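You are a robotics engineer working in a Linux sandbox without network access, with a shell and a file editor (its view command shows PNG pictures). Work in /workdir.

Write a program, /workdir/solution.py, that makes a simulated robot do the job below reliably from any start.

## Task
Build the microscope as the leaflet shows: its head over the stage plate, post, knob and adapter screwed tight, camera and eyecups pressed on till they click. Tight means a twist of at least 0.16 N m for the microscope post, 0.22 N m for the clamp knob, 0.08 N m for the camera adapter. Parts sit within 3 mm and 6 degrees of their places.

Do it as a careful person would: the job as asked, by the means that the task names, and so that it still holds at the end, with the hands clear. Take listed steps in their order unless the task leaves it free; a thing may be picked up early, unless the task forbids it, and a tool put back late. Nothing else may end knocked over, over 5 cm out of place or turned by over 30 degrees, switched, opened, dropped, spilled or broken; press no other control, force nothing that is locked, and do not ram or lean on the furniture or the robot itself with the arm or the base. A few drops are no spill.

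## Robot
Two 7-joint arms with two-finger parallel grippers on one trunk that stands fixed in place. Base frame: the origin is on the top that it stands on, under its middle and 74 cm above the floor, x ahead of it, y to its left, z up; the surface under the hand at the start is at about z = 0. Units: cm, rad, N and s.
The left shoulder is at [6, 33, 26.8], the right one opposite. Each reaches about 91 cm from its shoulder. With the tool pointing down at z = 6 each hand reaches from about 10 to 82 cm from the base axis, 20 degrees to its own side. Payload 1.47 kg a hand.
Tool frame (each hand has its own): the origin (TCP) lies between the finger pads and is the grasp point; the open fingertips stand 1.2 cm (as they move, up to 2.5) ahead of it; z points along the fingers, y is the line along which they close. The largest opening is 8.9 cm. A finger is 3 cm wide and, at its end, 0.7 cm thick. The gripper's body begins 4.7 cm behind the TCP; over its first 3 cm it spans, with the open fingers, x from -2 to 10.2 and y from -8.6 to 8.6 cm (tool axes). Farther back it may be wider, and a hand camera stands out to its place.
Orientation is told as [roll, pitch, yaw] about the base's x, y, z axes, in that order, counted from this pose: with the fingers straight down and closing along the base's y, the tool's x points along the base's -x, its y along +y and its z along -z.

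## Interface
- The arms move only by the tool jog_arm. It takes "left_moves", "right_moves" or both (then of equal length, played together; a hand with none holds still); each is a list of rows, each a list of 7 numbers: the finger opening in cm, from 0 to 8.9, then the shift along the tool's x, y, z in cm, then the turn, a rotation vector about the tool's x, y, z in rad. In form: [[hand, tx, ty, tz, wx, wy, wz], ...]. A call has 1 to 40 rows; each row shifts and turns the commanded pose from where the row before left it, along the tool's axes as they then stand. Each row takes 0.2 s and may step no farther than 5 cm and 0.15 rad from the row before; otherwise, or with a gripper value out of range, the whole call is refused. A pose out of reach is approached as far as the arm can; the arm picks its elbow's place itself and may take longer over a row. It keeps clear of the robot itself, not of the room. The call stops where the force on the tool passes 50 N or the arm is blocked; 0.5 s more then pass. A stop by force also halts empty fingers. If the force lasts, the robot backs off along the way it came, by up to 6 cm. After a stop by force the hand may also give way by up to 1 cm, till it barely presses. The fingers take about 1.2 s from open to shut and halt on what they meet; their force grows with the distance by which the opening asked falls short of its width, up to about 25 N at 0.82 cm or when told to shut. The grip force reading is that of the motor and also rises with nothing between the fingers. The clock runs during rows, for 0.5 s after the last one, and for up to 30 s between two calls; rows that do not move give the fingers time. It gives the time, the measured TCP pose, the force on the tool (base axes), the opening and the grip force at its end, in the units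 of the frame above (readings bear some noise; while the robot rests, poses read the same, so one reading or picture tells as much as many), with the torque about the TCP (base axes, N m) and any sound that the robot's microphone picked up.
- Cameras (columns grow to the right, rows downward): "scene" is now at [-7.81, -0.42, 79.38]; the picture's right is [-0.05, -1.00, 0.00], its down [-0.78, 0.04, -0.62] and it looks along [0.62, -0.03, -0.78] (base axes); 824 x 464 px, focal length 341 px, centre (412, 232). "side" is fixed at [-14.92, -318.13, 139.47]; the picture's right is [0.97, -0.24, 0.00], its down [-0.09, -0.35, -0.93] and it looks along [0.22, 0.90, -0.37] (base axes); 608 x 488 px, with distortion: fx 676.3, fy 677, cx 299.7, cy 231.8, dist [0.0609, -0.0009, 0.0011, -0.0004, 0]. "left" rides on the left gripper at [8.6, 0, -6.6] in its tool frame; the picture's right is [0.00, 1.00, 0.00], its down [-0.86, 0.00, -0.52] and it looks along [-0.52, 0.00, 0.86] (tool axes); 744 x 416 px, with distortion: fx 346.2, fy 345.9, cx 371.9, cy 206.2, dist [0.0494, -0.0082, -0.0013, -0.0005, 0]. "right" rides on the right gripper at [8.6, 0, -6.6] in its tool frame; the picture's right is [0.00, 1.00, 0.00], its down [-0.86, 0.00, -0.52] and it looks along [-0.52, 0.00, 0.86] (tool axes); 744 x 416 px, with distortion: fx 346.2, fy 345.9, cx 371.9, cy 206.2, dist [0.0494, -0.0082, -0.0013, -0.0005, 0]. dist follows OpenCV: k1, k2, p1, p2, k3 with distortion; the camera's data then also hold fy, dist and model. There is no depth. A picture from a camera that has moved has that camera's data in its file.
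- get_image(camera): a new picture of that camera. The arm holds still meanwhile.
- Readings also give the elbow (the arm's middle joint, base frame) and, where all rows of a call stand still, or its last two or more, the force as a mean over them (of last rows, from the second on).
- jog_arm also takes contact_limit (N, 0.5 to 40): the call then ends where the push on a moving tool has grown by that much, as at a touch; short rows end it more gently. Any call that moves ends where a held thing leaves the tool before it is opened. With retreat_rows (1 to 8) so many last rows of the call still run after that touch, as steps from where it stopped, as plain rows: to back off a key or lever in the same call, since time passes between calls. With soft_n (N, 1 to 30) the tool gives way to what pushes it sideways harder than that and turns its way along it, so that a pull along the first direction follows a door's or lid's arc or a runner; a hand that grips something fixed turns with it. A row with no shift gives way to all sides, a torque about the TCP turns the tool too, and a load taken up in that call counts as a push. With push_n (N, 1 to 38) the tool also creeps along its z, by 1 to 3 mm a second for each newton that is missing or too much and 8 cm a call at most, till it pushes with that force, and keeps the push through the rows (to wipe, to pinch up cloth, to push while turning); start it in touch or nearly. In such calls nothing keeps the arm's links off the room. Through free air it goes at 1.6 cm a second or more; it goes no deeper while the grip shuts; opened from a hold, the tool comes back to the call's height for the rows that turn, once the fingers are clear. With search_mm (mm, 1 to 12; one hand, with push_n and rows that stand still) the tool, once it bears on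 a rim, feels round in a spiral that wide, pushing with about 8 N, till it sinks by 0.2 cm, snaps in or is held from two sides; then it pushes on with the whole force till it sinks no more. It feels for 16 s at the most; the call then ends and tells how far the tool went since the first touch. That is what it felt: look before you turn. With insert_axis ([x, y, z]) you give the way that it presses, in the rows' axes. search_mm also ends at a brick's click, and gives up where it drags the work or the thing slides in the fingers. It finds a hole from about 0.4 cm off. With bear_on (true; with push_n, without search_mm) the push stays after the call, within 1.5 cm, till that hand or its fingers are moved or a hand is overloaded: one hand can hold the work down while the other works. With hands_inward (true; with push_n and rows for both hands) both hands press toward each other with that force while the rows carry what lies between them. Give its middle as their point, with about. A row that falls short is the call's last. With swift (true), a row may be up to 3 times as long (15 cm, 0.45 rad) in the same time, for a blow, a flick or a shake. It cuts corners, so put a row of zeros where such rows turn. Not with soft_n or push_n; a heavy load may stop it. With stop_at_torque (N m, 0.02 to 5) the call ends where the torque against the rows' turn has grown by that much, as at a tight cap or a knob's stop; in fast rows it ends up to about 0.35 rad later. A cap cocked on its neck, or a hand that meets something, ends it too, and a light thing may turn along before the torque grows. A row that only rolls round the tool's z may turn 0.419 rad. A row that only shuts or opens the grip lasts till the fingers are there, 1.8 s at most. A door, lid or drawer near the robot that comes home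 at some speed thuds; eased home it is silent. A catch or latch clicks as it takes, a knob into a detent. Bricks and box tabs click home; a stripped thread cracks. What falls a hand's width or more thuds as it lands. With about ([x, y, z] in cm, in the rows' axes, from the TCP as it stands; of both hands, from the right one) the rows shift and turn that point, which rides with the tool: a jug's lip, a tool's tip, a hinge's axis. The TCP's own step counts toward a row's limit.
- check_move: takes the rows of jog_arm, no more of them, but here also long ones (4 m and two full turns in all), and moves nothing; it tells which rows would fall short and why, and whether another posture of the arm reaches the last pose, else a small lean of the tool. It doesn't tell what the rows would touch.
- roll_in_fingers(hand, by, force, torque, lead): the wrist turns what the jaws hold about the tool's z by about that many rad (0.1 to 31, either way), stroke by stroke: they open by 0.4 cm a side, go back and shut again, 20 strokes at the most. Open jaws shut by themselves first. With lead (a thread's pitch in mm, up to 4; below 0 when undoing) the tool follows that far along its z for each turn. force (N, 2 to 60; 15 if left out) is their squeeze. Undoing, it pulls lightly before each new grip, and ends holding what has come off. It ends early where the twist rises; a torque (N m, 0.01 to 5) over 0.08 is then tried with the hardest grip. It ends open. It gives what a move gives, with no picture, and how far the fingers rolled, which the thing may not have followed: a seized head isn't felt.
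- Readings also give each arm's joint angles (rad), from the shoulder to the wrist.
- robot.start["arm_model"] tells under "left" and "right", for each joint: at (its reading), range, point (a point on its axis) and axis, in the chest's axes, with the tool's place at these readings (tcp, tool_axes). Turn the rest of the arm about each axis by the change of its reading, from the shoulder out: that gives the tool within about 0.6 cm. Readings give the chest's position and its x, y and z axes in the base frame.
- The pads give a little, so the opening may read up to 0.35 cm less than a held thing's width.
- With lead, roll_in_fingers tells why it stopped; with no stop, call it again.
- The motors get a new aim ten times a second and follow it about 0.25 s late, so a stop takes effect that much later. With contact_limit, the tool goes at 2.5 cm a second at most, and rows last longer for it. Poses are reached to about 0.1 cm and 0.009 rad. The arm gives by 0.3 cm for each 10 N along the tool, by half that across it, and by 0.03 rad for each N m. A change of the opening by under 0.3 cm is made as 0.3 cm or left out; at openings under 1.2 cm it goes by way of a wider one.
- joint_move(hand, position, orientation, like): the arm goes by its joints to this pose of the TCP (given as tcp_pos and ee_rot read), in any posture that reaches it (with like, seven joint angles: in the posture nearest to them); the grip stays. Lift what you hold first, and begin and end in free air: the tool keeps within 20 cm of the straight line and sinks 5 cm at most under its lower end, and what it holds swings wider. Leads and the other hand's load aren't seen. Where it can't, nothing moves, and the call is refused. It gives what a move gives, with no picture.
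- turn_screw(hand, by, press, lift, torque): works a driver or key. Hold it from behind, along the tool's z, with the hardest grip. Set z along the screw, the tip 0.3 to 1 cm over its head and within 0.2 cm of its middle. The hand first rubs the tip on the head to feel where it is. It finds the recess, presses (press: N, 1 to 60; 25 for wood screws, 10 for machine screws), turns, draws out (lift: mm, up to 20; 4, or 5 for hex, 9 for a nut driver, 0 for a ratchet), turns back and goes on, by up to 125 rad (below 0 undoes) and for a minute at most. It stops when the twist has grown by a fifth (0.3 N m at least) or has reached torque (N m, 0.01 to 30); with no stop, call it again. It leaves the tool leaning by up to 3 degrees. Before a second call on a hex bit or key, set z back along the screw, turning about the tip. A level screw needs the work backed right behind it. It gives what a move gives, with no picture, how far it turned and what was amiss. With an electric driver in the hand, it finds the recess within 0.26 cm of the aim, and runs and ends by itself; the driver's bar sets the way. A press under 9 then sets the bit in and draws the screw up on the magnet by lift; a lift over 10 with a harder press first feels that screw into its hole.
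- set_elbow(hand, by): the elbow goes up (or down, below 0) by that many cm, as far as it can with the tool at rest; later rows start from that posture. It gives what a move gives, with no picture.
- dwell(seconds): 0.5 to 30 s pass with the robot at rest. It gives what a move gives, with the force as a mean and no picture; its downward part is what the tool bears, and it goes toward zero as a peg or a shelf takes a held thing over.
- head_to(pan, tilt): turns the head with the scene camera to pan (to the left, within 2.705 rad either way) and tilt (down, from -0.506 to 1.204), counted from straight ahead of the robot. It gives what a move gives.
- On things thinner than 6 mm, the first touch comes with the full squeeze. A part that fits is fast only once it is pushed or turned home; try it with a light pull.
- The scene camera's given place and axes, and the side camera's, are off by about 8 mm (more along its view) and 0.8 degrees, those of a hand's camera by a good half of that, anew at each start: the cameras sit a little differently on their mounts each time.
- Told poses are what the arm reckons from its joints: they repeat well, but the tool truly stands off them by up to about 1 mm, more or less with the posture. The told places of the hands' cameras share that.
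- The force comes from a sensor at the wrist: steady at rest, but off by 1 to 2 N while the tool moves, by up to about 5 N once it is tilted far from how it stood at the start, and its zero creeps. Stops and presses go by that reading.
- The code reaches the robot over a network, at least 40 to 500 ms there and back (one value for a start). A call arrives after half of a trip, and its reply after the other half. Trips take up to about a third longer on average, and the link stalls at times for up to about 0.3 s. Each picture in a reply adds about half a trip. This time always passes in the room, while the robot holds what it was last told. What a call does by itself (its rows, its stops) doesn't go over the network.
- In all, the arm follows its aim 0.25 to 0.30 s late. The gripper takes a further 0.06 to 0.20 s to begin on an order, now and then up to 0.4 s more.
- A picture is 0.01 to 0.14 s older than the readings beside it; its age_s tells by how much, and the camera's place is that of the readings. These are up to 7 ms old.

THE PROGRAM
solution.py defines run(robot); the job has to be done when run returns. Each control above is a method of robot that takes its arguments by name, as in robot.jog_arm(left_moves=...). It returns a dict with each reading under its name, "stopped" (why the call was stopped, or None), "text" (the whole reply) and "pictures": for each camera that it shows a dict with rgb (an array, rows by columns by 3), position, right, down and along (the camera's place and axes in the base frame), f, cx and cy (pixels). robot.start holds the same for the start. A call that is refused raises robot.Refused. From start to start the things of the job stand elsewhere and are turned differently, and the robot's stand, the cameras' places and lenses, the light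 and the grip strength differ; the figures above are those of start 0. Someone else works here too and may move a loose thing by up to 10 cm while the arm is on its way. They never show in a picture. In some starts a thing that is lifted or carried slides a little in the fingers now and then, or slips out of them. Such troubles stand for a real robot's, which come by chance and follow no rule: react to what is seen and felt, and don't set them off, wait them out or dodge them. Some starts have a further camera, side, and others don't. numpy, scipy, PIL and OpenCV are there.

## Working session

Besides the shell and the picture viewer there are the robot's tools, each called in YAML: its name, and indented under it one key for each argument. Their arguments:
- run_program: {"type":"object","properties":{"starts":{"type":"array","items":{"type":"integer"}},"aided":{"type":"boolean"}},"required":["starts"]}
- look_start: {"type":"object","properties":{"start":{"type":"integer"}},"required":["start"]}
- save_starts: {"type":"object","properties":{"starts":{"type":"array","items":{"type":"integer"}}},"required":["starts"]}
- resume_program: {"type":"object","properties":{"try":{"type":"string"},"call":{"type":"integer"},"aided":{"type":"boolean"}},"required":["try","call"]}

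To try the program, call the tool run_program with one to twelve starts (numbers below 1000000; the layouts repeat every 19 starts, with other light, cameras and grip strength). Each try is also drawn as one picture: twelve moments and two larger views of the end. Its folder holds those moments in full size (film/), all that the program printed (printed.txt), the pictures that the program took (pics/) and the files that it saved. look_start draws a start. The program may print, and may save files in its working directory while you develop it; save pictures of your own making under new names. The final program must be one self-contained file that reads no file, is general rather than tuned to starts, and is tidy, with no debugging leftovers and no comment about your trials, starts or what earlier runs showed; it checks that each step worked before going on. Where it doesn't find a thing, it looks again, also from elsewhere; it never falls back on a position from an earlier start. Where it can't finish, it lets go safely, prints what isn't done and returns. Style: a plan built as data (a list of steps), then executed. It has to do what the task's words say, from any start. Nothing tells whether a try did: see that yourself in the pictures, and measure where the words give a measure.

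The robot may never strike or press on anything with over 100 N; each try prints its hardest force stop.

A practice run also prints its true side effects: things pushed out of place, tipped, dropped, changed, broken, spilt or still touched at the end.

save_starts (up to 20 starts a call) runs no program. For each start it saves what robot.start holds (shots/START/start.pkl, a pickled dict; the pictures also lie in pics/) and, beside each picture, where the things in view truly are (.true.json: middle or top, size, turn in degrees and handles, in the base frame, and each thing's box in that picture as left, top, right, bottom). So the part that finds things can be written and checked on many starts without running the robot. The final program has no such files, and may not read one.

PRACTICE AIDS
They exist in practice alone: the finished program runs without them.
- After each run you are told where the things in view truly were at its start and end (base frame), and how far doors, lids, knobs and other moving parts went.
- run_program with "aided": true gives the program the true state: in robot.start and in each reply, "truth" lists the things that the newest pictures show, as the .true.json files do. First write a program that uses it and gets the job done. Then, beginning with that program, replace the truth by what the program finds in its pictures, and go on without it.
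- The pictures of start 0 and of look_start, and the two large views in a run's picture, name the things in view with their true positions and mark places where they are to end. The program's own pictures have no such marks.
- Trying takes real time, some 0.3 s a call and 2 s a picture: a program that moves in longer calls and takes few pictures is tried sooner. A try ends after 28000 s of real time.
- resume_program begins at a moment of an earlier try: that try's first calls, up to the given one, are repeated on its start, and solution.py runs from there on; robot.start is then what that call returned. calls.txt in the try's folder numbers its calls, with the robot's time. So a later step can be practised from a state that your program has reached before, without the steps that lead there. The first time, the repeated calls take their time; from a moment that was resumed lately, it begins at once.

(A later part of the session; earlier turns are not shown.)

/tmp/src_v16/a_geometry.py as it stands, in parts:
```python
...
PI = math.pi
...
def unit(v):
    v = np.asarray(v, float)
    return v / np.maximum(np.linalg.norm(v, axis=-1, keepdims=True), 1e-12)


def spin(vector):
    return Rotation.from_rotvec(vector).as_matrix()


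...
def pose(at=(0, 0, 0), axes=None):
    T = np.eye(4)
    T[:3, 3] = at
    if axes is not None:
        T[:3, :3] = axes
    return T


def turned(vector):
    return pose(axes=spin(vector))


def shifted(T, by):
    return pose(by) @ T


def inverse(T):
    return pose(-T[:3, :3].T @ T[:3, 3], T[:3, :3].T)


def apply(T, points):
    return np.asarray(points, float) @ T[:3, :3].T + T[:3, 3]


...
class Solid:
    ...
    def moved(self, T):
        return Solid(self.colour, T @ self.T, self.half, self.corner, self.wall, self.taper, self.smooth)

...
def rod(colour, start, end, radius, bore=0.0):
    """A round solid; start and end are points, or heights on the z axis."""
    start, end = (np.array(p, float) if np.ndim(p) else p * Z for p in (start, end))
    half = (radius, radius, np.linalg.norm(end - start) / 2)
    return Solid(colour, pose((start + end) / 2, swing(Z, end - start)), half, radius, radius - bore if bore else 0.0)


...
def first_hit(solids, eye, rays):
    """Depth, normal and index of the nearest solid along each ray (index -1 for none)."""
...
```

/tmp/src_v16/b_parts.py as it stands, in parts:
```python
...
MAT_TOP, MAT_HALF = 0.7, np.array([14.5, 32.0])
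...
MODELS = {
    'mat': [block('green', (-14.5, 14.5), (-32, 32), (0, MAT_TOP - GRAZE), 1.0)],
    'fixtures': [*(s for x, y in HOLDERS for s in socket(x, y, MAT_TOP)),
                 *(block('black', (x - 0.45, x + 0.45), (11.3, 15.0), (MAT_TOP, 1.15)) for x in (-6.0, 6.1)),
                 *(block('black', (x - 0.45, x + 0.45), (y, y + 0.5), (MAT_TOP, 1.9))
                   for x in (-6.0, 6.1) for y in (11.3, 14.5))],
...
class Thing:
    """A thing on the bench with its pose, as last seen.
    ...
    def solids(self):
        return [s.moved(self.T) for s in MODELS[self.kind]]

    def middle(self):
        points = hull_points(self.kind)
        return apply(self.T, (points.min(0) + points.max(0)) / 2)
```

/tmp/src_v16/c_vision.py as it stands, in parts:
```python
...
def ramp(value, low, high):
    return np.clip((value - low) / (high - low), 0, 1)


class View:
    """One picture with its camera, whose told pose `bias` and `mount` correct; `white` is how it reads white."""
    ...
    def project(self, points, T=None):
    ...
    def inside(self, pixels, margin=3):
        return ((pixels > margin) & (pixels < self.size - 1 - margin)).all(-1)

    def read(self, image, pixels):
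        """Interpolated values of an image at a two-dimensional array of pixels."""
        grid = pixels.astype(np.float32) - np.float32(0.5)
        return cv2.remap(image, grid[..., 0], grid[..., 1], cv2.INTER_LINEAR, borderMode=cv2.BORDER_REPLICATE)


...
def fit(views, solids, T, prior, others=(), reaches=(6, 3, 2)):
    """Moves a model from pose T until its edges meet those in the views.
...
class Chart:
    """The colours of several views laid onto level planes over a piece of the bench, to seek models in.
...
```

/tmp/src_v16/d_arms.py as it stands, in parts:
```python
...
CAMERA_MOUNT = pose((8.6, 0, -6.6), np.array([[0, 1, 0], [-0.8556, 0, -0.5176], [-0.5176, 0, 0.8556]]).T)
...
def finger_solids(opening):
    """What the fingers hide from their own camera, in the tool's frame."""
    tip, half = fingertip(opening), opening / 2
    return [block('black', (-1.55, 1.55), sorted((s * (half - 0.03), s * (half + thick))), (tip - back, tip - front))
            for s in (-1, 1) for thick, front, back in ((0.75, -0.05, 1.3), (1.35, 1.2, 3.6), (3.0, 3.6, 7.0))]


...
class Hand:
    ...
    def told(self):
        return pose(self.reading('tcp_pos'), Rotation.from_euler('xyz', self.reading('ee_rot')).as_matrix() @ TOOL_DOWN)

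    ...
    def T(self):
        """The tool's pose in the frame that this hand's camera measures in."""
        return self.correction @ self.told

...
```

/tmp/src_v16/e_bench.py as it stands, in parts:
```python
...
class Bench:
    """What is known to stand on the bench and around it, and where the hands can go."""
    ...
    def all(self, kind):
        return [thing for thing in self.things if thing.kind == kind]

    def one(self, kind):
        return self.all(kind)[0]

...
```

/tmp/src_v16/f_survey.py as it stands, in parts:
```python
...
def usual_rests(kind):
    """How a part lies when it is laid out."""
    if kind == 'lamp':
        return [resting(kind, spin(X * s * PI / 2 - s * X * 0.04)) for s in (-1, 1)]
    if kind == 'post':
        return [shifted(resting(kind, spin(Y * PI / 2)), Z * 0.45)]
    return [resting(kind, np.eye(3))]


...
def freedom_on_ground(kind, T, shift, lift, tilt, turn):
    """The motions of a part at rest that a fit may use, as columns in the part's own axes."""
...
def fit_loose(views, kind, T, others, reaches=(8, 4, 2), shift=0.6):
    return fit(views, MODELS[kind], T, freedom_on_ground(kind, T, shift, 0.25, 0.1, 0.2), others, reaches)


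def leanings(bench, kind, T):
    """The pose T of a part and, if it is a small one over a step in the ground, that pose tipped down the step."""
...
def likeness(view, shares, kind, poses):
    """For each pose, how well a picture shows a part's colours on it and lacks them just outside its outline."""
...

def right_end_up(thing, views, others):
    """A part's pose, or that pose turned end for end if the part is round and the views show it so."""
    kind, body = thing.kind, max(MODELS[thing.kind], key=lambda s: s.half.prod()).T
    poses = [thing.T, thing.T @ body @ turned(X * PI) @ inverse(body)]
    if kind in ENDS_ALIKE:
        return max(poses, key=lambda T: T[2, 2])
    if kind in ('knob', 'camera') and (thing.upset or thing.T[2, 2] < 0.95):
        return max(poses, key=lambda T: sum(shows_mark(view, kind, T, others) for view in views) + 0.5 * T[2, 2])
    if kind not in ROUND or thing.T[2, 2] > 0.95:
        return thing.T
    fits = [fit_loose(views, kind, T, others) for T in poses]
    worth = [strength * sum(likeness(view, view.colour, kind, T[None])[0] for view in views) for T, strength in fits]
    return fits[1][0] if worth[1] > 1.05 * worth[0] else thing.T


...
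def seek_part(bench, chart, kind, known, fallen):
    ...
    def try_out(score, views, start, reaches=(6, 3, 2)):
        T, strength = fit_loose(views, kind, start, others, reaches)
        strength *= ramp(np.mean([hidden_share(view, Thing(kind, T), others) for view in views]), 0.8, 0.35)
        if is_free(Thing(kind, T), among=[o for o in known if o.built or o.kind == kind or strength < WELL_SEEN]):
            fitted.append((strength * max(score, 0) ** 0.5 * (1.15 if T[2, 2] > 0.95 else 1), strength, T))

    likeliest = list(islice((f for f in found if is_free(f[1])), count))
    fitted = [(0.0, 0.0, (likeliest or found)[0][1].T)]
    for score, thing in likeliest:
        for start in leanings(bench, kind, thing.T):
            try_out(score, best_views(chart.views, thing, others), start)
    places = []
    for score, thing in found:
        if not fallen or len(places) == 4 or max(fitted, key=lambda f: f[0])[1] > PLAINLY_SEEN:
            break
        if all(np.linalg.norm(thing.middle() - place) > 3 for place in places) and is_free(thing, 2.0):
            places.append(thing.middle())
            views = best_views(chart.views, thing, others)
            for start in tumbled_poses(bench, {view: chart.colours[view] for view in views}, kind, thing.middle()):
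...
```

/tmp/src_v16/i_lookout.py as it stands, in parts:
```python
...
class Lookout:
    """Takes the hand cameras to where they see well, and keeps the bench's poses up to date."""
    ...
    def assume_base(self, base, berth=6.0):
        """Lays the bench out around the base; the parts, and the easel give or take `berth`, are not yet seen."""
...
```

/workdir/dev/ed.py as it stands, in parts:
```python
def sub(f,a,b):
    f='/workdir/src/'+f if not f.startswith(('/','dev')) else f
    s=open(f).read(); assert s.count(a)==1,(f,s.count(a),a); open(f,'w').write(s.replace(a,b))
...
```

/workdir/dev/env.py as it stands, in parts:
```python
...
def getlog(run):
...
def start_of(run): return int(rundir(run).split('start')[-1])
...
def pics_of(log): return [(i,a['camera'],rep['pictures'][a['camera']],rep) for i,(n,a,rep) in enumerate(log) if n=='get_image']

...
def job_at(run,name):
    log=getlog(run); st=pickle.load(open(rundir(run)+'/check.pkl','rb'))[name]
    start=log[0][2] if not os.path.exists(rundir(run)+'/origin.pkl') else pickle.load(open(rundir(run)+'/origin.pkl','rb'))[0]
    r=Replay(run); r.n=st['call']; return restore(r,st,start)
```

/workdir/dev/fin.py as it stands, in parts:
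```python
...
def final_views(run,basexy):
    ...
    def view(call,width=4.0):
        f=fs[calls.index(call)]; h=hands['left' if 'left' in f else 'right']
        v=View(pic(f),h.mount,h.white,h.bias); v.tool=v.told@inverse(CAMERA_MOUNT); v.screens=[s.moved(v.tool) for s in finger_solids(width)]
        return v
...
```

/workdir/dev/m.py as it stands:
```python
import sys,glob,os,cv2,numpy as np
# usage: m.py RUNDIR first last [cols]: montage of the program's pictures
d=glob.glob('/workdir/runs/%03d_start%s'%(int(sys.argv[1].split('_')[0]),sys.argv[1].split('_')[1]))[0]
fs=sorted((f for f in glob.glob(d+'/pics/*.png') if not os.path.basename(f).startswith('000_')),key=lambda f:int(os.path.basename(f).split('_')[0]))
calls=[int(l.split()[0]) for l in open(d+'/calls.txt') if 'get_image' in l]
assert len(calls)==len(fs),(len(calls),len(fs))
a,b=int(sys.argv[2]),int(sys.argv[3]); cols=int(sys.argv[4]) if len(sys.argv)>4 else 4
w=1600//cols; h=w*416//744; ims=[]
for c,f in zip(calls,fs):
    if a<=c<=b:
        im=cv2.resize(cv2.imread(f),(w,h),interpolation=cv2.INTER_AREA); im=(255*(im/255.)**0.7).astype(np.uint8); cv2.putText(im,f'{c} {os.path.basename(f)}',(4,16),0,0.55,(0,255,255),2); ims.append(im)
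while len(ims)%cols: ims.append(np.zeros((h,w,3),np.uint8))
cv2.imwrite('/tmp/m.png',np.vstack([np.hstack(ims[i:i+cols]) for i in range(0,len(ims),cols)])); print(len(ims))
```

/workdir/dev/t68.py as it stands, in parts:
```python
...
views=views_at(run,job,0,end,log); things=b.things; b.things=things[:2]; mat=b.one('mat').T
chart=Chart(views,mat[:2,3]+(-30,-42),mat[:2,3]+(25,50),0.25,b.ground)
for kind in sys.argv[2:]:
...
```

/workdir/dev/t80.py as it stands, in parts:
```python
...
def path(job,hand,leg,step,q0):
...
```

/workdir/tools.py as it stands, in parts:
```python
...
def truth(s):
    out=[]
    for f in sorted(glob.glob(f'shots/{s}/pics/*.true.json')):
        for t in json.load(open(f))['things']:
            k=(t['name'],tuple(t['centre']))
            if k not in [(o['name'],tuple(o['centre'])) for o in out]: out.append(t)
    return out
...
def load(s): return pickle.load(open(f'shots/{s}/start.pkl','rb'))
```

```bash
cd /workdir && cat > /tmp/e.py <<'EOF'
exec(open('/workdir/dev/ed.py').read())
sub('f_survey.py','''def right_end_up(thing, views, others):
    """A part's pose, or that pose turned end for end if the part is round and the views show it so."""
    kind, body = thing.kind, max(MODELS[thing.kind], key=lambda s: s.half.prod()).T
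    poses = [thing.T, thing.T @ body @ turned(X * PI) @ inverse(body)]
''','''def shows_stud(view, T, others):
    """From 1, where a view shows the thin stud of a post at pose T, to -1, where it shows that there is none."""
    shaft, stud = (s.moved(T) for s in MODELS['post'][:2])
    axis = apply(stud.T, np.outer((-0.2, 0.1, 0.4), Z))
    points = np.vstack([axis + aside * unit(np.cross(T[:3, 2], axis[1] - view.eye)) for aside in (0, -0.8, 0.8)])
    pixels, depth = view.project(points), first_hit([shaft, *view.screens, *others], view.eye, unit(points - view.eye))[0]
    shown = (view.inside(pixels) & (depth > np.linalg.norm(points - view.eye, axis=1))).reshape(3, 3).all(0)
    rgb = view.read(view.rgb, pixels.reshape(3, 3, 2))
    contrast = (np.linalg.norm(rgb[1:] - rgb[0], axis=-1) / (np.linalg.norm(rgb[1:] + rgb[0], axis=-1) + 0.01)).min(0)
    return np.mean(shown * (2 * ramp(contrast, 0.03, 0.09) - 1))


def end_for_end(T, about):
    """The pose T of a round part, turned over about a point of its axis."""
    return T @ pose(2 * about * Z, spin(X * PI))


def right_end_up(thing, views, others):
    """A part's pose, or that pose turned end for end if the part is round and the views show it so."""
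    kind = thing.kind
    poses = [thing.T, end_for_end(thing.T, max(MODELS[kind], key=lambda s: s.half.prod()).T[:3, 3])]
''')
sub('f_survey.py','''    return fits[1][0] if worth[1] > 1.05 * worth[0] else thing.T
''','''    if kind == 'post':
        worth *= np.exp([0.3 * sum(shows_stud(view, T, others) for view in views) for T, _ in fits])
    return fits[1][0] if worth[1] > 1.05 * worth[0] else thing.T
''')
sub('f_survey.py','''        for start in leanings(bench, kind, thing.T):
            try_out(score, best_views''','''        reverse = [end_for_end(thing.T, Thing(kind, np.eye(4)).middle())] if kind == 'post' and abs(thing.T[2, 2]) < 0.5 else []
        for start in leanings(bench, kind, thing.T) + reverse:
            try_out(score, best_views''')
EOF
python3 /tmp/e.py; grep -n "def rod" -A12 src/a_geometry.py; cat dev/t32.py | head -30
```

```text
182:def rod(colour, start, end, radius, bore=0.0):
183-    """A round solid; start and end are points, or heights on the z axis."""
184-    start, end = (np.array(p, float) if np.ndim(p) else p * Z for p in (start, end))
185-    half = (radius, radius, np.linalg.norm(end - start) / 2)
186-    return Solid(colour, pose((start + end) / 2, swing(Z, end - start)), half, radius, radius - bore if bore else 0.0)
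187-
188-
189-def bend(colour, *knots):
190-    """Smooth round solids through knots in the xz plane, each given as x, z and radius."""
191-    solids = []
192-    for (x0, z0, r0), (x1, z1, r1) in zip(knots, knots[1:]):
193-        shape = rod(colour, (x0, 0, z0), (x1, 0, z1), (r0 + r1) / 2)
194-        solids.append(Solid(colour, shape.T, shape.half, shape.corner, 0.0, (r1 - r0) / (2 * shape.half[2]), True))
# regression of the survey on logged runs:  t32.py run,run..
from drops import *
import env
N=[]
def note(*a): N.append(a)
env.note=note
for run in sys.argv[1].split(','):
    log=getlog(run); job=job_at(run,'stage plate'); b=job.bench; end=pickle.load(open(rundir(run)+'/check.pkl','rb'))['stage plate']['call']
    views=views_at(run,job,0,end,log); b.things=b.things[:2]; N.clear(); things,sure=job.lookout.find_things(views)
    tr=truth(start_of(run)%19); out=[]
    for th,n in zip(things[2:],[n for n in N if n[0]=='found']):
        e=min(np.linalg.norm(th.middle()-t['centre']) for t in tr if NAMES.get(t['name'])==th.kind)
        if e>0.4 or n[3]<0.33: out.append(f'{th.kind} e{e:.1f} s{n[3]:.2f}')
    print(run,sure,out,flush=True)
```

```bash
cd /workdir && cat > /tmp/e.py <<'EOF'
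exec(open('/workdir/dev/ed.py').read())
sub('f_survey.py','''        reverse = [end_for_end(thing.T, Thing(kind, np.eye(4)).middle())] if kind == 'post' and abs(thing.T[2, 2]) < 0.5 else []
        for start in leanings(bench, kind, thing.T) + reverse:
''','''        starts = leanings(bench, kind, thing.T)
        if kind == 'post' and abs(thing.T[2, 2]) < 0.5:  # its colours hardly tell which way round it lies
            starts.append(end_for_end(thing.T, Thing(kind, np.eye(4)).middle()))
        for start in starts:
''')
sub('f_survey.py','''    pixels, depth = view.project(points), first_hit([shaft, *view.screens, *others], view.eye, unit(points - view.eye))[0]
    shown = (view.inside(pixels) & (depth > np.linalg.norm(points - view.eye, axis=1))).reshape(3, 3).all(0)
''','''    pixels, sights = view.project(points), points - view.eye
    depth = first_hit([shaft, *view.screens, *others], view.eye, unit(sights))[0]
    shown = (view.inside(pixels) & (depth > np.linalg.norm(sights, axis=1))).reshape(3, 3).all(0)
''')
EOF
python3 /tmp/e.py; cd dev; cat > t83.py <<'EOF'
# the post's direction in the survey, old and new, and after the close look with a flipped prior
from fin import *
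def note(*a): pass
ns=dict(globals()); exec(open('/tmp/src_v16/f_survey.py').read(),ns)
runs=[os.path.basename(d) for r in ('046','047','051','054','055','065') for d in sorted(glob.glob(f'runs/{r}_*'))]
for d in runs[int(sys.argv[1])::2]:
    run=d[:3]+'_'+d.split('start')[1]; tr=truth(start_of(run)%19); bc=[t for t in tr if 'base' in t['name']][0]['centre']
    view,calls,base=final_views(run,bc[:2]); views=[view(c,8.9) for c in calls[:14]]
    b=Bench([]); Lookout(b).assume_base(base); mat=b.one('mat').T
    chart=Chart(views,mat[:2,3]+(-16,0),mat[:2,3]+(16,30),0.25,b.ground); known=[b.one('base'),Thing('fixtures',mat)]
    out=[]
    for f in (ns['seek_part'],seek_part):
        s,T=f(b,chart,'post',known,False); out.append('%s %.2f x %.2f'%('FLIP' if T[0,2]>0 else 'ok',s,Thing('post',T).middle()[0]-base[0,3]))
    print(run,*out,sep=' | ',flush=True)
EOF
python3 t83.py 0 > /tmp/a.txt 2>&1 & python3 t83.py 1 > /tmp/b.txt 2>&1; wait; sort /tmp/a.txt /tmp/b.txt
```

```text
046_142 | ok 0.40 x -0.12 | ok 0.40 x -0.12
046_143 | ok 0.45 x -0.14 | ok 0.45 x -0.14
046_144 | ok 0.47 x -0.20 | ok 0.47 x -0.20
046_145 | ok 0.44 x -0.07 | ok 0.44 x -0.07
046_146 | ok 0.51 x -0.18 | ok 0.51 x -0.18
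046_147 | ok 0.52 x -0.24 | ok 0.52 x -0.24
047_148 | ok 0.52 x -0.17 | ok 0.52 x -0.17
047_149 | ok 0.44 x -0.24 | ok 0.44 x -0.24
047_150 | ok 0.46 x -0.19 | ok 0.46 x -0.19
047_151 | ok 0.53 x -0.15 | ok 0.53 x -0.15
047_152 | ok 0.46 x -0.20 | ok 0.46 x -0.20
047_153 | ok 0.49 x -0.22 | ok 0.49 x -0.22
051_148 | ok 0.49 x -0.22 | ok 0.49 x -0.22
051_155 | ok 0.49 x -0.15 | ok 0.49 x -0.15
051_161 | ok 0.48 x -0.19 | ok 0.48 x -0.19
051_162 | ok 0.49 x -0.17 | ok 0.49 x -0.17
051_163 | ok 0.45 x -0.27 | ok 0.45 x -0.27
051_168 | ok 0.44 x -0.15 | ok 0.44 x -0.15
054_154 | ok 0.45 x -0.27 | ok 0.45 x -0.27
054_156 | ok 0.44 x -0.12 | ok 0.44 x -0.12
054_157 | ok 0.50 x -0.25 | ok 0.50 x -0.25
054_158 | ok 0.50 x -0.13 | ok 0.50 x -0.13
054_167 | ok 0.49 x -0.15 | ok 0.49 x -0.15
054_182 | ok 0.31 x -0.18 | ok 0.31 x -0.18
055_159 | ok 0.48 x -0.23 | ok 0.48 x -0.23
055_160 | ok 0.43 x 0.07 | ok 0.43 x 0.07
055_164 | ok 0.46 x -0.12 | ok 0.46 x -0.12
055_165 | ok 0.46 x -0.26 | ok 0.46 x -0.26
055_166 | ok 0.46 x -0.17 | ok 0.46 x -0.17
055_169 | ok 0.48 x -0.25 | ok 0.48 x -0.25
065_189 | ok 0.44 x -0.20 | ok 0.44 x -0.20
065_190 | ok 0.48 x -0.06 | ok 0.48 x -0.06
065_191 | ok 0.30 x -1.73 | FLIP 0.34 x -1.54
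065_192 | ok 0.40 x -0.11 | ok 0.40 x -0.11
065_193 | ok 0.40 x -0.15 | ok 0.40 x -0.15
065_194 | ok 0.49 x -0.17 | ok 0.49 x -0.17
```

```bash
cd /workdir && cat > /tmp/e.py <<'EOF'
exec(open('/workdir/dev/ed.py').read())
sub('f_survey.py','''        starts = leanings(bench, kind, thing.T)
        if kind == 'post' and abs(thing.T[2, 2]) < 0.5:  # its colours hardly tell which way round it lies
            starts.append(end_for_end(thing.T, Thing(kind, np.eye(4)).middle()))
        for start in starts:
''','''        lying_post = kind == 'post' and abs(thing.T[2, 2]) < 0.5  # its colours hardly tell where its ends are
        for start in lengthwise(thing) if lying_post else leanings(bench, kind, thing.T):
''')
sub('f_survey.py','''def end_for_end(T, about):
    """The pose T of a round part, turned over about a point of its axis."""
    return T @ pose(2 * about * Z, spin(X * PI))


def right_end_up(thing, views, others):
    """A part's pose, or that pose turned end for end if the part is round and the views show it so."""
    kind = thing.kind
    poses = [thing.T, end_for_end(thing.T, max(MODELS[kind], key=lambda s: s.half.prod()).T[:3, 3])]
''','''def both_ways(thing):
    """The pose of a round part, and that pose turned end for end about the middle of its body."""
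    body = max(MODELS[thing.kind], key=lambda s: s.half.prod()).T
    return [thing.T, thing.T @ body @ turned(X * PI) @ inverse(body)]


def lengthwise(thing):
    """Poses of a round part at steps along its axis, both ways round."""
    return [T @ pose(step * Z) for T in both_ways(thing) for step in (-2, -1, 0, 1, 2)]


def right_end_up(thing, views, others):
    """A part's pose, or that pose turned end for end if the part is round and the views show it so."""
    kind, poses = thing.kind, both_ways(thing)
''')
EOF
python3 /tmp/e.py; cd dev; cat > /tmp/e2.py <<'EOF'
s=open('/workdir/dev/t83.py').read()
s=s.replace("s,T=f(b,chart,'post',known,False); out.append('%s %.2f x %.2f'%('FLIP' if T[0,2]>0 else 'ok',s,Thing('post',T).middle()[0]-base[0,3]))","t0=time.time(); s,T=f(b,chart,'post',known,False); out.append('%s %.2f x %.2f %.1fs'%('FLIP' if T[0,2]>0 else 'ok',s,Thing('post',T).middle()[0]-base[0,3],time.time()-t0))").replace("from fin import *","from fin import *\nimport time")
s=s.replace("chart=Chart(views,mat[:2,3]+(-16,0),mat[:2,3]+(16,30),0.25,b.ground)","chart=Chart(views,mat[:2,3]+(-30,-42),mat[:2,3]+(25,50),0.25,b.ground)")
open('/workdir/dev/t83.py','w').write(s)
EOF
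python3 /tmp/e2.py; python3 t83.py 0 > /tmp/a.txt 2>&1 & python3 t83.py 1 > /tmp/b.txt 2>&1; wait; sort /tmp/a.txt /tmp/b.txt; grep -n "post" ../runs/051_start155/notes.txt | head -12 | cut -c1-150
```

```text
046_142 | ok 0.40 x -0.12 1.2s | ok 0.40 x -0.12 2.7s
046_143 | ok 0.45 x -0.14 1.1s | ok 0.45 x -0.14 2.7s
046_144 | ok 0.47 x -0.20 1.1s | ok 0.47 x -0.20 2.6s
046_145 | ok 0.44 x -0.07 1.1s | ok 0.44 x -0.07 2.7s
046_146 | ok 0.51 x -0.18 1.2s | ok 0.51 x -0.18 2.9s
046_147 | ok 0.52 x -0.24 1.1s | ok 0.52 x -0.24 2.8s
047_148 | ok 0.52 x -0.17 1.3s | ok 0.52 x -0.17 2.8s
047_149 | ok 0.44 x -0.24 1.2s | ok 0.44 x -0.24 3.1s
047_150 | ok 0.46 x -0.19 1.3s | ok 0.46 x -0.19 3.1s
047_151 | ok 0.53 x -0.15 1.3s | ok 0.53 x -0.15 3.0s
047_152 | ok 0.46 x -0.20 1.2s | ok 0.46 x -0.20 2.9s
047_153 | ok 0.49 x -0.22 1.2s | ok 0.49 x -0.22 2.9s
051_148 | ok 0.49 x -0.22 1.2s | ok 0.49 x -0.22 3.0s
051_155 | ok 0.49 x -0.15 1.2s | ok 0.49 x -0.15 2.9s
051_161 | ok 0.48 x -0.19 1.4s | ok 0.48 x -0.19 3.1s
051_162 | ok 0.49 x -0.17 1.2s | ok 0.49 x -0.17 3.0s
051_163 | ok 0.45 x -0.27 1.4s | ok 0.45 x -0.27 2.9s
051_168 | ok 0.44 x -0.15 1.4s | ok 0.44 x -0.15 2.9s
054_154 | ok 0.45 x -0.27 1.2s | ok 0.45 x -0.27 2.8s
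054_156 | ok 0.44 x -0.12 1.3s | ok 0.49 x -0.14 2.9s
054_157 | ok 0.50 x -0.25 1.2s | ok 0.50 x -0.25 2.9s
054_158 | ok 0.50 x -0.13 1.2s | ok 0.50 x -0.13 2.8s
054_167 | ok 0.49 x -0.15 1.5s | ok 0.49 x -0.15 4.2s
054_182 | ok 0.31 x -0.18 1.5s | ok 0.34 x 0.96 3.2s
055_159 | ok 0.48 x -0.23 1.3s | ok 0.48 x -0.23 4.1s
055_160 | ok 0.43 x 0.07 1.3s | ok 0.45 x -0.20 3.3s
055_164 | ok 0.46 x -0.12 1.4s | ok 0.46 x -0.12 2.8s
055_165 | ok 0.46 x -0.26 1.3s | ok 0.46 x -0.26 3.2s
055_166 | ok 0.46 x -0.17 1.2s | ok 0.46 x -0.17 2.9s
055_169 | ok 0.48 x -0.25 1.3s | ok 0.48 x -0.25 2.9s
065_189 | ok 0.44 x -0.20 1.2s | ok 0.44 x -0.20 2.9s
065_190 | ok 0.48 x -0.06 1.3s | ok 0.48 x -0.06 2.9s
065_191 | ok 0.30 x -1.73 1.3s | ok 0.45 x -0.20 4.3s
065_192 | ok 0.40 x -0.11 1.4s | ok 0.40 x -0.11 4.0s
065_193 | ok 0.40 x -0.15 2.3s | ok 0.40 x -0.15 3.6s
065_194 | ok 0.49 x -0.17 1.8s | ok 0.49 x -0.17 3.6s
6:[47] found post [42.77 15.18  2.23] 0.37
148:[253] == post t 495.10
149:[253] leg post 3.81 left 9 0.15 [58.63 38.05  0.01] False
150:[261] refit post [-0.01 -0.33  0.18] up [-1.    0.   -0.04] 0.30
151:[261] seek post [[ 1.    0.01  0.01] /  [42.56 15.    2.19]] 0.38
152:[261] refit post [-0.01 -0.   -0.01] up [-1.   -0.    0.01] 0.38
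153:[261] leg post 3.55 left 9 0.15 [58.63 38.05  0.01] False
154:[264] there post [ 0.05  0.09 -0.07] 0.34
155:[264] refit post [ 0.05  0.1  -0.06] up [ 1.   -0.    0.03] 0.38
157:[267] there post [ 0.02  0.01 -0.09] 0.20
161:[270] load post [ 0.71 -0.01 -0.33] [-0.   -0.03 -0.  ] sight -0.77 0.34
164:[276] load post [ 0.05 -0.    0.08] [-0.   -0.01 -0.  ] sight 0.06 0.31
```

```bash
cd /workdir/dev; grep -n "post" ../runs/051_start155/notes.txt | sed -n 13,30p | cut -c1-130; cat > t84.py <<'EOF'
from fin import *
def note(*a): pass
def cases():
  for d in sorted(glob.glob('runs/0[4-6]*/check.pkl')):
    run=d[5:8]+'_'+d.split('start')[1].split('/')[0]
    if int(run[:3])<43: continue
    try:
        ck=pickle.load(open(d,'rb'))
        if 'post' not in ck or os.path.exists(os.path.dirname(d)+'/origin.pkl'): continue
        job=job_at(run,'post'); log=getlog(run)
    except Exception as e: continue
    b=job.bench; th=b.one('post'); vs=[]
    for i,c,p,rep in pics_of(log):
        if i>ck['post']['call'] and len(vs)<2:
            h=job.hands[c=='right']; v=View(p,h.mount,h.white,h.bias); v.tool=v.told@inverse(CAMERA_MOUNT)
            w=[x[2][c+'_grip_width'] for x in log[:i] if isinstance(x[2],dict) and c+'_grip_width' in x[2]][-1]
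            v.screens=[s.moved(v.tool) for s in finger_solids(float(np.clip(w,0,8.9)))]; vs.append(v)
    yield run,vs,b.one('mat').T@pose((8.82,13.17,2.4),spin(-Y*PI/2)),b.solids([th])
  view,calls,base=final_views('065_191',(51.5,12)); mat=shifted(base,-Z*MAT_TOP)
  for cs in((272,274),[c for c in calls if 190<c<216][:2]):
    yield '191',[view(c,3.0) for c in cs],mat@pose((8.82,13.17,2.4),spin(-Y*PI/2)),Thing('base',base).solids()+Thing('fixtures',mat).solids()
if __name__=='__main__':
  out=[]
  for k,(run,vs,T,others) in enumerate(cases()):
    if k%2!=int(sys.argv[1]): continue
    rows=[]
    for P in lengthwise(Thing('post',T@pose(0.3*Z))):
        P,s=fit_loose(vs,'post',P,others); e=inverse(T)@P@MODELS['post'][0].T
        rows.append((e[2,2]>0,e[2,3]-8.325,s,sum(likeness(v,v.colour,'post',P[None])[0] for v in vs),sum(shows_stud(v,P,others) for v in vs)))
    out.append((run,np.array(rows,float)))
  pickle.dump(out,open(f'/tmp/post{sys.argv[1]}.pkl','wb'))
EOF
python3 t84.py 0 & python3 t84.py 1; wait; cat > /tmp/s.py <<'EOF'
import pickle,numpy as np
np.set_printoptions(precision=2,suppress=True,linewidth=200)
D=sorted(pickle.load(open('/tmp/post0.pkl','rb'))+pickle.load(open('/tmp/post1.pkl','rb')),key=lambda d:d[0])
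for name,f in dict(s=lambda r:r[:,2],sl=lambda r:r[:,2]*r[:,3],sl1=lambda r:r[:,2]*r[:,3]*np.exp(.1*r[:,4]),sl2=lambda r:r[:,2]*r[:,3]*np.exp(.2*r[:,4]),sl3=lambda r:r[:,2]*r[:,3]*np.exp(.3*r[:,4])).items():
    m=[]
    for run,r in D:
        good=(r[:,0]>0)&(abs(r[:,1])<0.45); w=f(r)
        m.append((w[~good].max()/w[good].max() if good.any() else 9,run))
    print(name,[('%.2f'%a,b) for a,b in sorted(m)[::-1][:7]])
for run,r in D:
    if run in('191','051_155'): print(run); print(r.T)
EOF
python3 /tmp/s.py
```

```text
167:[280] leg post 0.02 left 0 0.00 [43.71  2.04  2.28] True
168:[288] refit post [-0.53  0.09  0.  ] up [ 0.04 -0.01  1.  ] 0.03
169:[288] seek post [[-0.99 -0.16  0.01] /  [77.5  43.04  1.13]] 0.47
170:[288] refit post [ 0.04  0.02 -0.05] up [-1.    0.    0.01] 0.47
171:[288] leg post 5.53 left 4 1.15 [36.13 37.85  0.01] False
172:[291] there post [-0.05  0.02  0.  ] 0.35
173:[291] refit post [-0.05 -0.    0.09] up [ 1. -0.  0.] 0.38
175:[294] there post [ 0.   -0.02  0.02] 0.35
179:[297] load post [-0.05 -0.01 -0.08] [ 0. -0. -0.] sight -0.09 0.38
181:[302] load post [0.08 0.01 0.11] [ 0.    0.01 -0.  ] sight 0.03 0.38
183:[307] leg post 0.02 left 0 0.00 [43.71  2.04  2.28] True
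184:[311] refit post [-0.09 -0.08 -0.13] up [-0.  0.  1.] 0.42
185:[311] leg post 0.02 left 0 0.00 [43.71  2.04  2.28] True
186:[314] there post [ 0.01  0.04 -0.  ] 0.32
187:[314] refit post [ 0.01 -0.02 -0.03] up [-0.  0.  1.] 0.37
189:[317] there post [-0.03  0.01  0.03] 0.26
193:[320] load post [-0.03 -0.01 -0.04] [ 0. -0.  0.] sight -0.15 0.33
195:[324] load post [-0.   -0.01 -0.  ] [-0. -0. -0.] sight -0.25 0.44
s [('1.05', '063_176'), ('1.03', '052_161'), ('1.03', '191'), ('1.02', '051_161'), ('1.01', '056_165'), ('0.99', '063_180'), ('0.97', '044_138')]
sl [('1.06', '056_165'), ('1.06', '063_176'), ('1.05', '051_161'), ('1.05', '191'), ('1.03', '052_161'), ('1.01', '191'), ('0.99', '053_161')]
sl1 [('1.31', '051_161'), ('1.29', '052_161'), ('1.22', '056_165'), ('1.18', '053_161'), ('1.16', '191'), ('1.09', '044_138'), ('1.06', '053_138')]
sl2 [('1.63', '051_161'), ('1.61', '052_161'), ('1.40', '056_165'), ('1.39', '053_161'), ('1.32', '191'), ('1.25', '044_138'), ('1.17', '053_138')]
sl3 [('2.04', '051_161'), ('2.01', '052_161'), ('1.64', '053_161'), ('1.61', '056_165'), ('1.51', '191'), ('1.42', '044_138'), ('1.30', '053_138')]
051_155
[[ 1.    1.    1.    1.    1.    0.    0.    0.    0.    0.  ]
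 [-1.28 -0.1  -0.1   1.32  2.17  2.16  1.32 -0.09 -0.1  -1.58]
 [ 0.34  0.43  0.43  0.3   0.28  0.33  0.35  0.4   0.39  0.32]
 [ 1.33  1.41  1.41  1.27  1.24  1.33  1.39  1.42  1.42  1.29]
 [ 1.    1.    1.   -1.   -0.67  0.75  0.25 -1.33 -1.33 -1.67]]
191
[[ 1.    1.    1.    1.    1.    0.    0.    0.    0.    0.  ]
 [-1.67 -0.21 -0.06  1.3   2.43  2.35  1.26 -0.07 -0.21 -1.63]
 [ 0.26  0.34  0.37  0.26  0.24  0.3   0.36  0.33  0.31  0.28]
 [ 1.26  1.37  1.38  1.27  1.21  1.39  1.45  1.48  1.45  1.29]
 [ 0.    0.67  0.67 -0.33 -0.33  1.58  2.   -1.33 -2.   -2.  ]]
191
[[ 1.    1.    1.    1.    1.    0.    0.    0.    0.    0.  ]
 [-1.55 -0.2  -0.15  1.23  2.34  2.39  0.9  -0.14 -0.2  -1.7 ]
 [ 0.39  0.41  0.43  0.3   0.27  0.34  0.38  0.44  0.44  0.42]
 [ 1.08  0.98  0.99  0.93  0.89  1.    1.02  1.    1.01  0.89]
 [-0.45  0.67  0.67 -0.67 -0.33  0.    0.    0.    0.    0.  ]]
```

```bash
cd /workdir/dev; cat > t85.py <<'EOF'
from t84 import *
def shaft_ends(view,T,others):
    """for shifts along the axis: how sharply the colour steps at both ends of the shaft"""
    shifts=np.arange(-3,3.01,0.1)
    eye=apply(inverse(T),view.eye); facing=unit(eye*(1,1,0))
    lines=np.array([1.245*spin(Z*a)@facing for a in np.linspace(-0.8,0.8,7)])
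    total=0
    for end in (0,16.65):
        at=apply(T,lines[:,None]+np.outer(end+shifts,Z))
        a,b=(view.read(view.rgb,view.project(at+s*0.15*T[:3,2])) for s in(-1,1))
        step=np.linalg.norm(a-b,axis=-1)/(np.linalg.norm(a+b,axis=-1)+0.01)
        flat=at.reshape(-1,3); depth=first_hit([*view.screens,*others],view.eye,unit(flat-view.eye))[0]
        shown=((depth>np.linalg.norm(flat-view.eye,axis=1))&view.inside(view.project(flat))).reshape(step.shape)
        total=total+np.where(shown,ramp(step,0.01,0.08),0.3).mean(0)
    return total
SPLIT=[rod('metal',0,0.3,1.245),rod('metal',0.3,16.35,1.245),rod('metal',16.35,16.65,1.245)]
for k,(run,vs,T,others) in enumerate(cases()):
    if k%2!=int(sys.argv[1]): continue
    P,s=fit_loose(vs,'post',T,others); P=P@pose(-Z*(inverse(T)@P)[2,3])
    sh=np.arange(-3,3.01,0.1); t=sum(shaft_ends(v,P,others) for v in vs); good=abs(sh)<0.55
    rows=[]
    for st in(-2,-1,0,1,2):
        Q,s=fit(vs,SPLIT,P@pose((st+0.3)*Z),freedom_on_ground('post',P,0.6,0.25,0.1,0.2),others,(8,4,2)); rows.append(((inverse(P)@Q)[2,3],s))
    rows=np.array(rows); g=abs(rows[:,0])<0.5
    best=P@pose(Z*sh[t.argmax()])
    ev=[sum(shows_stud(v,Q,others) for v in vs) for Q in both_ways(Thing('post',best))]
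    print(run,'profile at %.1f %.2f vs %.2f'%(sh[t.argmax()],t[good].max(),t[~good].max()),'| split %.2f vs %.2f'%(rows[g,1].max() if g.any() else 0,rows[~g,1].max()),'| stud',np.array(ev),flush=True)
EOF
python3 t85.py 0 > /tmp/a.txt 2>&1 & python3 t85.py 1 > /tmp/b.txt 2>&1; wait; sort /tmp/a.txt /tmp/b.txt
```

```text
043_130 profile at 0.2 2.55 vs 1.36 | split 0.47 vs 0.43 | stud [ 0.8 -1. ]
043_131 profile at 0.1 3.73 vs 1.43 | split 0.47 vs 0.37 | stud [ 1.07 -1.  ]
043_132 profile at 0.0 3.37 vs 0.98 | split 0.44 vs 0.36 | stud [ 0.69 -2.  ]
043_133 profile at 0.0 3.11 vs 1.28 | split 0.47 vs 0.38 | stud [ 1. -2.]
043_134 profile at 0.0 2.72 vs 1.57 | split 0.45 vs 0.37 | stud [ 2. -1.]
043_135 profile at 0.0 3.81 vs 1.03 | split 0.52 vs 0.34 | stud [ 1.   -0.42]
044_135 profile at -0.1 3.81 vs 0.93 | split 0.53 vs 0.36 | stud [ 1.   -1.06]
044_136 profile at 0.0 3.88 vs 0.87 | split 0.54 vs 0.35 | stud [ 1.   -1.54]
044_138 profile at 0.2 2.98 vs 1.12 | split 0.49 vs 0.39 | stud [ 0.67 -1.95]
044_139 profile at -0.1 3.82 vs 0.93 | split 0.53 vs 0.32 | stud [ 1.   -1.25]
044_140 profile at 0.0 3.43 vs 1.37 | split 0.46 vs 0.34 | stud [ 1.25 -1.  ]
044_141 profile at 0.0 3.10 vs 1.37 | split 0.46 vs 0.41 | stud [ 0.9  -1.33]
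051_148 profile at 0.0 3.88 vs 0.99 | split 0.56 vs 0.36 | stud [ 1.   -0.94]
051_155 profile at -0.1 3.72 vs 1.08 | split 0.47 vs 0.36 | stud [ 1.   -1.33]
051_161 profile at 0.0 2.60 vs 1.16 | split 0.38 vs 0.30 | stud [-0.22 -2.  ]
051_162 profile at 0.0 3.84 vs 0.87 | split 0.52 vs 0.34 | stud [ 1.33 -1.73]
051_163 profile at 0.0 2.70 vs 1.18 | split 0.43 vs 0.36 | stud [ 1.33 -1.  ]
051_168 profile at 0.0 3.64 vs 0.86 | split 0.51 vs 0.35 | stud [ 1.   -0.92]
052_138 profile at 0.2 3.16 vs 1.29 | split 0.49 vs 0.39 | stud [ 0.91 -1.33]
052_161 profile at 0.1 2.44 vs 1.18 | split 0.38 vs 0.30 | stud [-0.14 -2.  ]
052_163 profile at -0.1 2.79 vs 1.10 | split 0.46 vs 0.37 | stud [ 1.33 -1.  ]
053_138 profile at 0.2 3.34 vs 0.98 | split 0.46 vs 0.39 | stud [ 1.   -1.87]
053_161 profile at -0.1 2.95 vs 1.21 | split 0.39 vs 0.29 | stud [ 0.33 -2.  ]
053_163 profile at 0.0 3.12 vs 1.26 | split 0.45 vs 0.37 | stud [ 1. -1.]
056_154 profile at 0.1 3.87 vs 1.03 | split 0.52 vs 0.33 | stud [ 1.   -0.88]
056_165 profile at 0.0 3.06 vs 1.12 | split 0.49 vs 0.40 | stud [ 0.54 -2.  ]
056_166 profile at 0.0 2.74 vs 1.00 | split 0.49 vs 0.38 | stud [ 0.99 -1.33]
059_140 profile at 0.1 3.19 vs 1.51 | split 0.50 vs 0.36 | stud [ 1.32 -1.  ]
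059_162 profile at 0.0 3.82 vs 1.00 | split 0.54 vs 0.35 | stud [ 1.33 -2.  ]
062_170 profile at 0.0 3.06 vs 1.22 | split 0.46 vs 0.37 | stud [ 1.   -1.33]
062_171 profile at 0.0 3.74 vs 1.19 | split 0.49 vs 0.37 | stud [ 1.19 -1.  ]
062_172 profile at 0.0 3.85 vs 1.05 | split 0.51 vs 0.35 | stud [ 1.35 -2.  ]
062_173 profile at 0.0 3.19 vs 0.83 | split 0.55 vs 0.37 | stud [ 0.87 -2.  ]
062_174 profile at 0.0 3.86 vs 0.88 | split 0.55 vs 0.36 | stud [ 1.   -0.89]
062_175 profile at 0.0 3.85 vs 0.90 | split 0.45 vs 0.28 | stud [ 1.   -1.09]
063_176 profile at -0.1 3.35 vs 0.95 | split 0.40 vs 0.31 | stud [ 1.  -1.5]
063_177 profile at -0.1 3.28 vs 0.93 | split 0.55 vs 0.40 | stud [ 0.91 -2.  ]
063_178 profile at -0.2 3.87 vs 1.02 | split 0.52 vs 0.33 | stud [ 1.  -1.1]
063_179 profile at 0.1 3.17 vs 1.16 | split 0.50 vs 0.41 | stud [ 0.94 -1.33]
063_180 profile at 0.1 3.19 vs 1.33 | split 0.46 vs 0.40 | stud [ 0.77 -1.33]
063_181 profile at 0.0 3.89 vs 1.19 | split 0.54 vs 0.35 | stud [ 1.   -0.91]
064_183 profile at 0.0 3.49 vs 0.84 | split 0.47 vs 0.36 | stud [ 1.33 -1.84]
064_184 profile at 0.0 3.12 vs 1.22 | split 0.44 vs 0.36 | stud [ 0.67 -2.  ]
064_185 profile at 0.0 3.89 vs 0.91 | split 0.45 vs 0.32 | stud [ 1.33 -1.08]
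064_186 profile at 0.0 3.91 vs 0.93 | split 0.58 vs 0.35 | stud [ 1.   -1.42]
064_188 profile at 0.0 3.67 vs 1.37 | split 0.48 vs 0.37 | stud [ 1.67 -1.  ]
191 profile at -0.1 1.90 vs 1.44 | split 0.47 vs 0.39 | stud [0.67 0.  ]
191 profile at -0.1 3.16 vs 1.22 | split 0.37 vs 0.34 | stud [ 0.67 -1.33]
```

```bash
cd /workdir && cp /tmp/src_v16/f_survey.py src/f_survey.py && cat > /tmp/e.py <<'EOF'
exec(open('/workdir/dev/ed.py').read())
sub('f_survey.py','''def right_end_up(thing, views, others):
    """A part's pose, or that pose turned end for end if the part is round and the views show it so."""
    kind, body = thing.kind, max(MODELS[thing.kind], key=lambda s: s.half.prod()).T
    poses = [thing.T, thing.T @ body @ turned(X * PI) @ inverse(body)]
''','''def contrasts(view, points, neighbours, others):
    """How unlike the colours of points and their neighbours are in a view; NaN where it doesn't show both."""
    both = np.stack([points, neighbours]).reshape(-1, 3)
    pixels, sights = view.project(both), both - view.eye
    depth = first_hit([*view.screens, *others], view.eye, unit(sights))[0]
    shown = (view.inside(pixels) & (depth > np.linalg.norm(sights, axis=1))).reshape(2, -1).all(0)
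    a, b = view.read(view.rgb, pixels.reshape(2, -1, 2))
    unlike = np.linalg.norm(a - b, axis=1) / (np.linalg.norm(a + b, axis=1) + 0.01)
    return np.where(shown, unlike, np.nan).reshape(points.shape[:-1])


def shows_ends(view, T, slides, others):
    """For each slide along its axis from pose T: how plainly a view shows both ends of a post's shaft there."""
    radius, _, half = MODELS['post'][0].half
    facing = unit(apply(inverse(T), view.eye) * (1, 1, 0))
    rim = radius * spin(np.outer(np.linspace(-0.8, 0.8, 7), Z)) @ facing
    points = np.vstack([rim, rim + 2 * half * Z]) + slides[:, None, None] * Z
    steps = contrasts(view, apply(T, points - 0.15 * Z), apply(T, points + 0.15 * Z), others)
    return np.nan_to_num(ramp(steps, 0.01, 0.08), nan=0.3).mean(1)


def shows_stud(view, T, others):
    """From 1, where a view shows the thin stud of a post at pose T, to -1, where it shows that there is none."""
    shaft, stud = (s.moved(T) for s in MODELS['post'][:2])
    axis = apply(stud.T, np.outer((-0.2, 0.1, 0.4), Z))
    aside = 0.8 * unit(np.cross(T[:3, 2], axis[1] - view.eye))
    contrast = np.minimum(*(contrasts(view, axis, axis + s * aside, [shaft, *others]) for s in (-1, 1)))
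    return np.nan_to_num(2 * ramp(contrast, 0.03, 0.09) - 1).mean()


def both_ways(kind, T):
    """The pose T of a round part, and that pose turned end for end about the middle of its body."""
    body = max(MODELS[kind], key=lambda s: s.half.prod()).T
    return [T, T @ body @ turned(X * PI) @ inverse(body)]


def fit_lying_post(views, T, others):
    """Fits a post that lies along the axis of pose T; its long edges tell neither where it ends nor which way round."""
    slides = np.arange(-3, 3.01, 0.1)
    worth = sum(shows_ends(view, T, slides, others) for view in views) - 0.03 * np.abs(slides)
    poses = both_ways('post', T @ pose(slides[worth.argmax()] * Z))
    T = max(poses, key=lambda T: sum(shows_stud(view, T, others) for view in views))
    return fit_loose(views, 'post', T, others, (4, 2), 0.2)


def right_end_up(thing, views, others):
    """A part's pose, or that pose turned end for end if the part is round and the views show it so."""
    kind, poses = thing.kind, both_ways(thing.kind, thing.T)
    if kind == 'post' and abs(thing.T[2, 2]) < 0.5:
        return fit_lying_post(views, thing.T, others)[0]
''')
sub('f_survey.py','''        T, strength = fit_loose(views, kind, start, others, reaches)
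''','''        T, strength = fit_loose(views, kind, start, others, reaches)
        if kind == 'post' and abs(T[2, 2]) < 0.5:
            T, strength = fit_lying_post(views, T, others)
''')
EOF
python3 /tmp/e.py; cd dev; cat > t86.py <<'EOF'
from t84 import *
for k,(run,vs,T,others) in enumerate(cases()):
    if k%2!=int(sys.argv[1]): continue
    out=[]
    for P in both_ways('post',T):
        for st in(-2.5,-1.3,0,1.3,2.5):
            Q,s=fit_loose(vs,'post',P@pose((0.1,0.15,st)),others,shift=0.4); Q=right_end_up(Thing('post',Q),vs,others); e=inverse(T)@Q
            out.append((e[2,2]<0,abs(e[2,3]),fit_loose(vs,'post',Q,others)[1]))
    o=np.array(out,float); print(run,'flips',int(o[:,0].sum()),'worst %.2f least %.2f'%(o[:,1].max(),o[:,2].min()),flush=True)
EOF
python3 t86.py 0 > /tmp/a.txt 2>&1 & python3 t86.py 1 > /tmp/b.txt 2>&1; wait; sort /tmp/a.txt /tmp/b.txt | paste - - -; python3 t83.py 0 > /tmp/a.txt 2>&1 & python3 t83.py 1 > /tmp/b.txt 2>&1; wait; sort /tmp/a.txt /tmp/b.txt | cut -d'|' -f1,3 | paste - - -
```

```text
043_130 flips 0 worst 0.06 least 0.51	043_131 flips 0 worst 0.04 least 0.44	043_132 flips 0 worst 0.08 least 0.40
043_133 flips 0 worst 0.01 least 0.43	043_134 flips 0 worst 0.06 least 0.46	043_135 flips 0 worst 0.01 least 0.51
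044_135 flips 0 worst 0.06 least 0.53	044_136 flips 0 worst 0.04 least 0.54	044_138 flips 0 worst 0.25 least 0.45
044_139 flips 0 worst 0.02 least 0.50	044_140 flips 0 worst 0.09 least 0.47	044_141 flips 0 worst 0.01 least 0.44
051_148 flips 0 worst 0.07 least 0.55	051_155 flips 0 worst 0.12 least 0.42	051_161 flips 0 worst 0.11 least 0.33
051_162 flips 0 worst 0.03 least 0.51	051_163 flips 0 worst 0.01 least 0.47	051_168 flips 0 worst 0.02 least 0.52
052_138 flips 0 worst 0.27 least 0.44	052_161 flips 0 worst 0.16 least 0.33	052_163 flips 0 worst 0.05 least 0.46
053_138 flips 0 worst 0.22 least 0.43	053_161 flips 0 worst 0.09 least 0.32	053_163 flips 0 worst 0.04 least 0.46
056_154 flips 0 worst 0.19 least 0.52	056_165 flips 0 worst 0.07 least 0.44	056_166 flips 0 worst 0.17 least 0.52
059_140 flips 0 worst 0.05 least 0.51	059_162 flips 0 worst 0.03 least 0.53	062_170 flips 0 worst 0.16 least 0.43
062_171 flips 0 worst 0.12 least 0.48	062_172 flips 0 worst 0.08 least 0.39	062_173 flips 0 worst 0.04 least 0.53
062_174 flips 0 worst 0.02 least 0.53	062_175 flips 0 worst 0.07 least 0.32	063_176 flips 0 worst 0.06 least 0.35
063_177 flips 0 worst 0.01 least 0.53	063_178 flips 0 worst 0.12 least 0.51	063_179 flips 0 worst 0.16 least 0.45
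063_180 flips 0 worst 0.10 least 0.42	063_181 flips 0 worst 0.12 least 0.55	064_183 flips 0 worst 0.00 least 0.43
064_184 flips 0 worst 0.12 least 0.44	064_185 flips 0 worst 0.04 least 0.46	064_186 flips 0 worst 0.02 least 0.54
064_188 flips 0 worst 0.06 least 0.47	191 flips 0 worst 0.12 least 0.27	191 flips 0 worst 4.37 least 0.25
046_142 | ok 0.41 x -0.12 0.8s	046_143 | ok 0.45 x -0.14 0.9s	046_144 | ok 0.47 x -0.20 0.9s
046_145 | ok 0.43 x -0.07 0.9s	046_146 | ok 0.52 x -0.18 0.9s	046_147 | ok 0.52 x -0.24 0.9s
047_148 | ok 0.52 x -0.17 0.9s	047_149 | ok 0.44 x -0.24 0.9s	047_150 | ok 0.46 x -0.19 1.0s
047_151 | ok 0.53 x -0.15 1.1s	047_152 | ok 0.46 x -0.20 1.0s	047_153 | ok 0.49 x -0.22 0.9s
051_148 | ok 0.49 x -0.23 0.9s	051_155 | ok 0.49 x -0.17 0.9s	051_161 | ok 0.47 x -0.19 0.9s
051_162 | ok 0.49 x -0.17 0.8s	051_163 | ok 0.45 x -0.27 0.8s	051_168 | ok 0.45 x -0.15 0.9s
054_154 | ok 0.44 x -0.28 0.9s	054_156 | ok 0.49 x -0.13 0.9s	054_157 | ok 0.50 x -0.25 0.9s
054_158 | ok 0.50 x -0.13 0.9s	054_167 | ok 0.49 x -0.15 0.9s	054_182 | ok 0.32 x -0.19 0.9s
055_159 | ok 0.48 x -0.23 1.1s	055_160 | ok 0.45 x -0.17 0.9s	055_164 | ok 0.46 x -0.12 0.9s
055_165 | ok 0.46 x -0.27 1.2s	055_166 | ok 0.47 x -0.18 0.9s	055_169 | ok 0.48 x -0.25 0.9s
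065_189 | ok 0.43 x -0.20 0.9s	065_190 | ok 0.48 x -0.06 1.0s	065_191 | ok 0.45 x -0.21 0.9s
065_192 | ok 0.40 x -0.11 1.0s	065_193 | ok 0.41 x -0.13 1.2s	065_194 | ok 0.49 x -0.17 1.0s
```

```bash
cd /workdir; python3 dev/m.py 065_193 335 436 6; sed -n 345,400p runs/065_start193/calls.txt | awk '{printf "%s:%s:%s ",$1,$2,substr($4,1,3)}'
```

```text
30
345:707.8:joi 346:709.9:joi 347:710.0:get 348:713.2:joi 349:713.3:get 350:715.2:joi 351:716.5:joi 352:717.8:jog 353:720.3:joi 354:721.7:joi 355:723.6:joi 356:723.7:get 357:726.0:jog 358:728.3:jog 359:728.4:get 360:730.5:jog 361:733.1:jog 362:733.2:get 363:735.5:joi 364:736.6:joi 365:736.7:get 366:741.5:jog 367:741.6:get 368:743.4:jog 369:745.0:jog 370:746.3:jog 371:747.5:jog 372:748.8:jog 373:750.0:jog 374:769.7:jog 375:771.7:jog 376:771.8:get 377:774.4:jog 378:776.3:jog 379:777.8:joi 380:777.8:get 381:780.0:joi 382:781.9:joi 383:782.0:get 384:783.7:joi 385:784.0:get 386:786.6:joi 387:786.7:get 388:788.1:joi 389:789.2:jog 390:790.8:joi 391:790.9:get 392:793.2:jog 393:795.3:jog 394:795.4:get 395:797.5:jog 396:801.6:jog 397:801.6:get 398:803.1:joi 399:803.1:get 400:805.3:jog 
```

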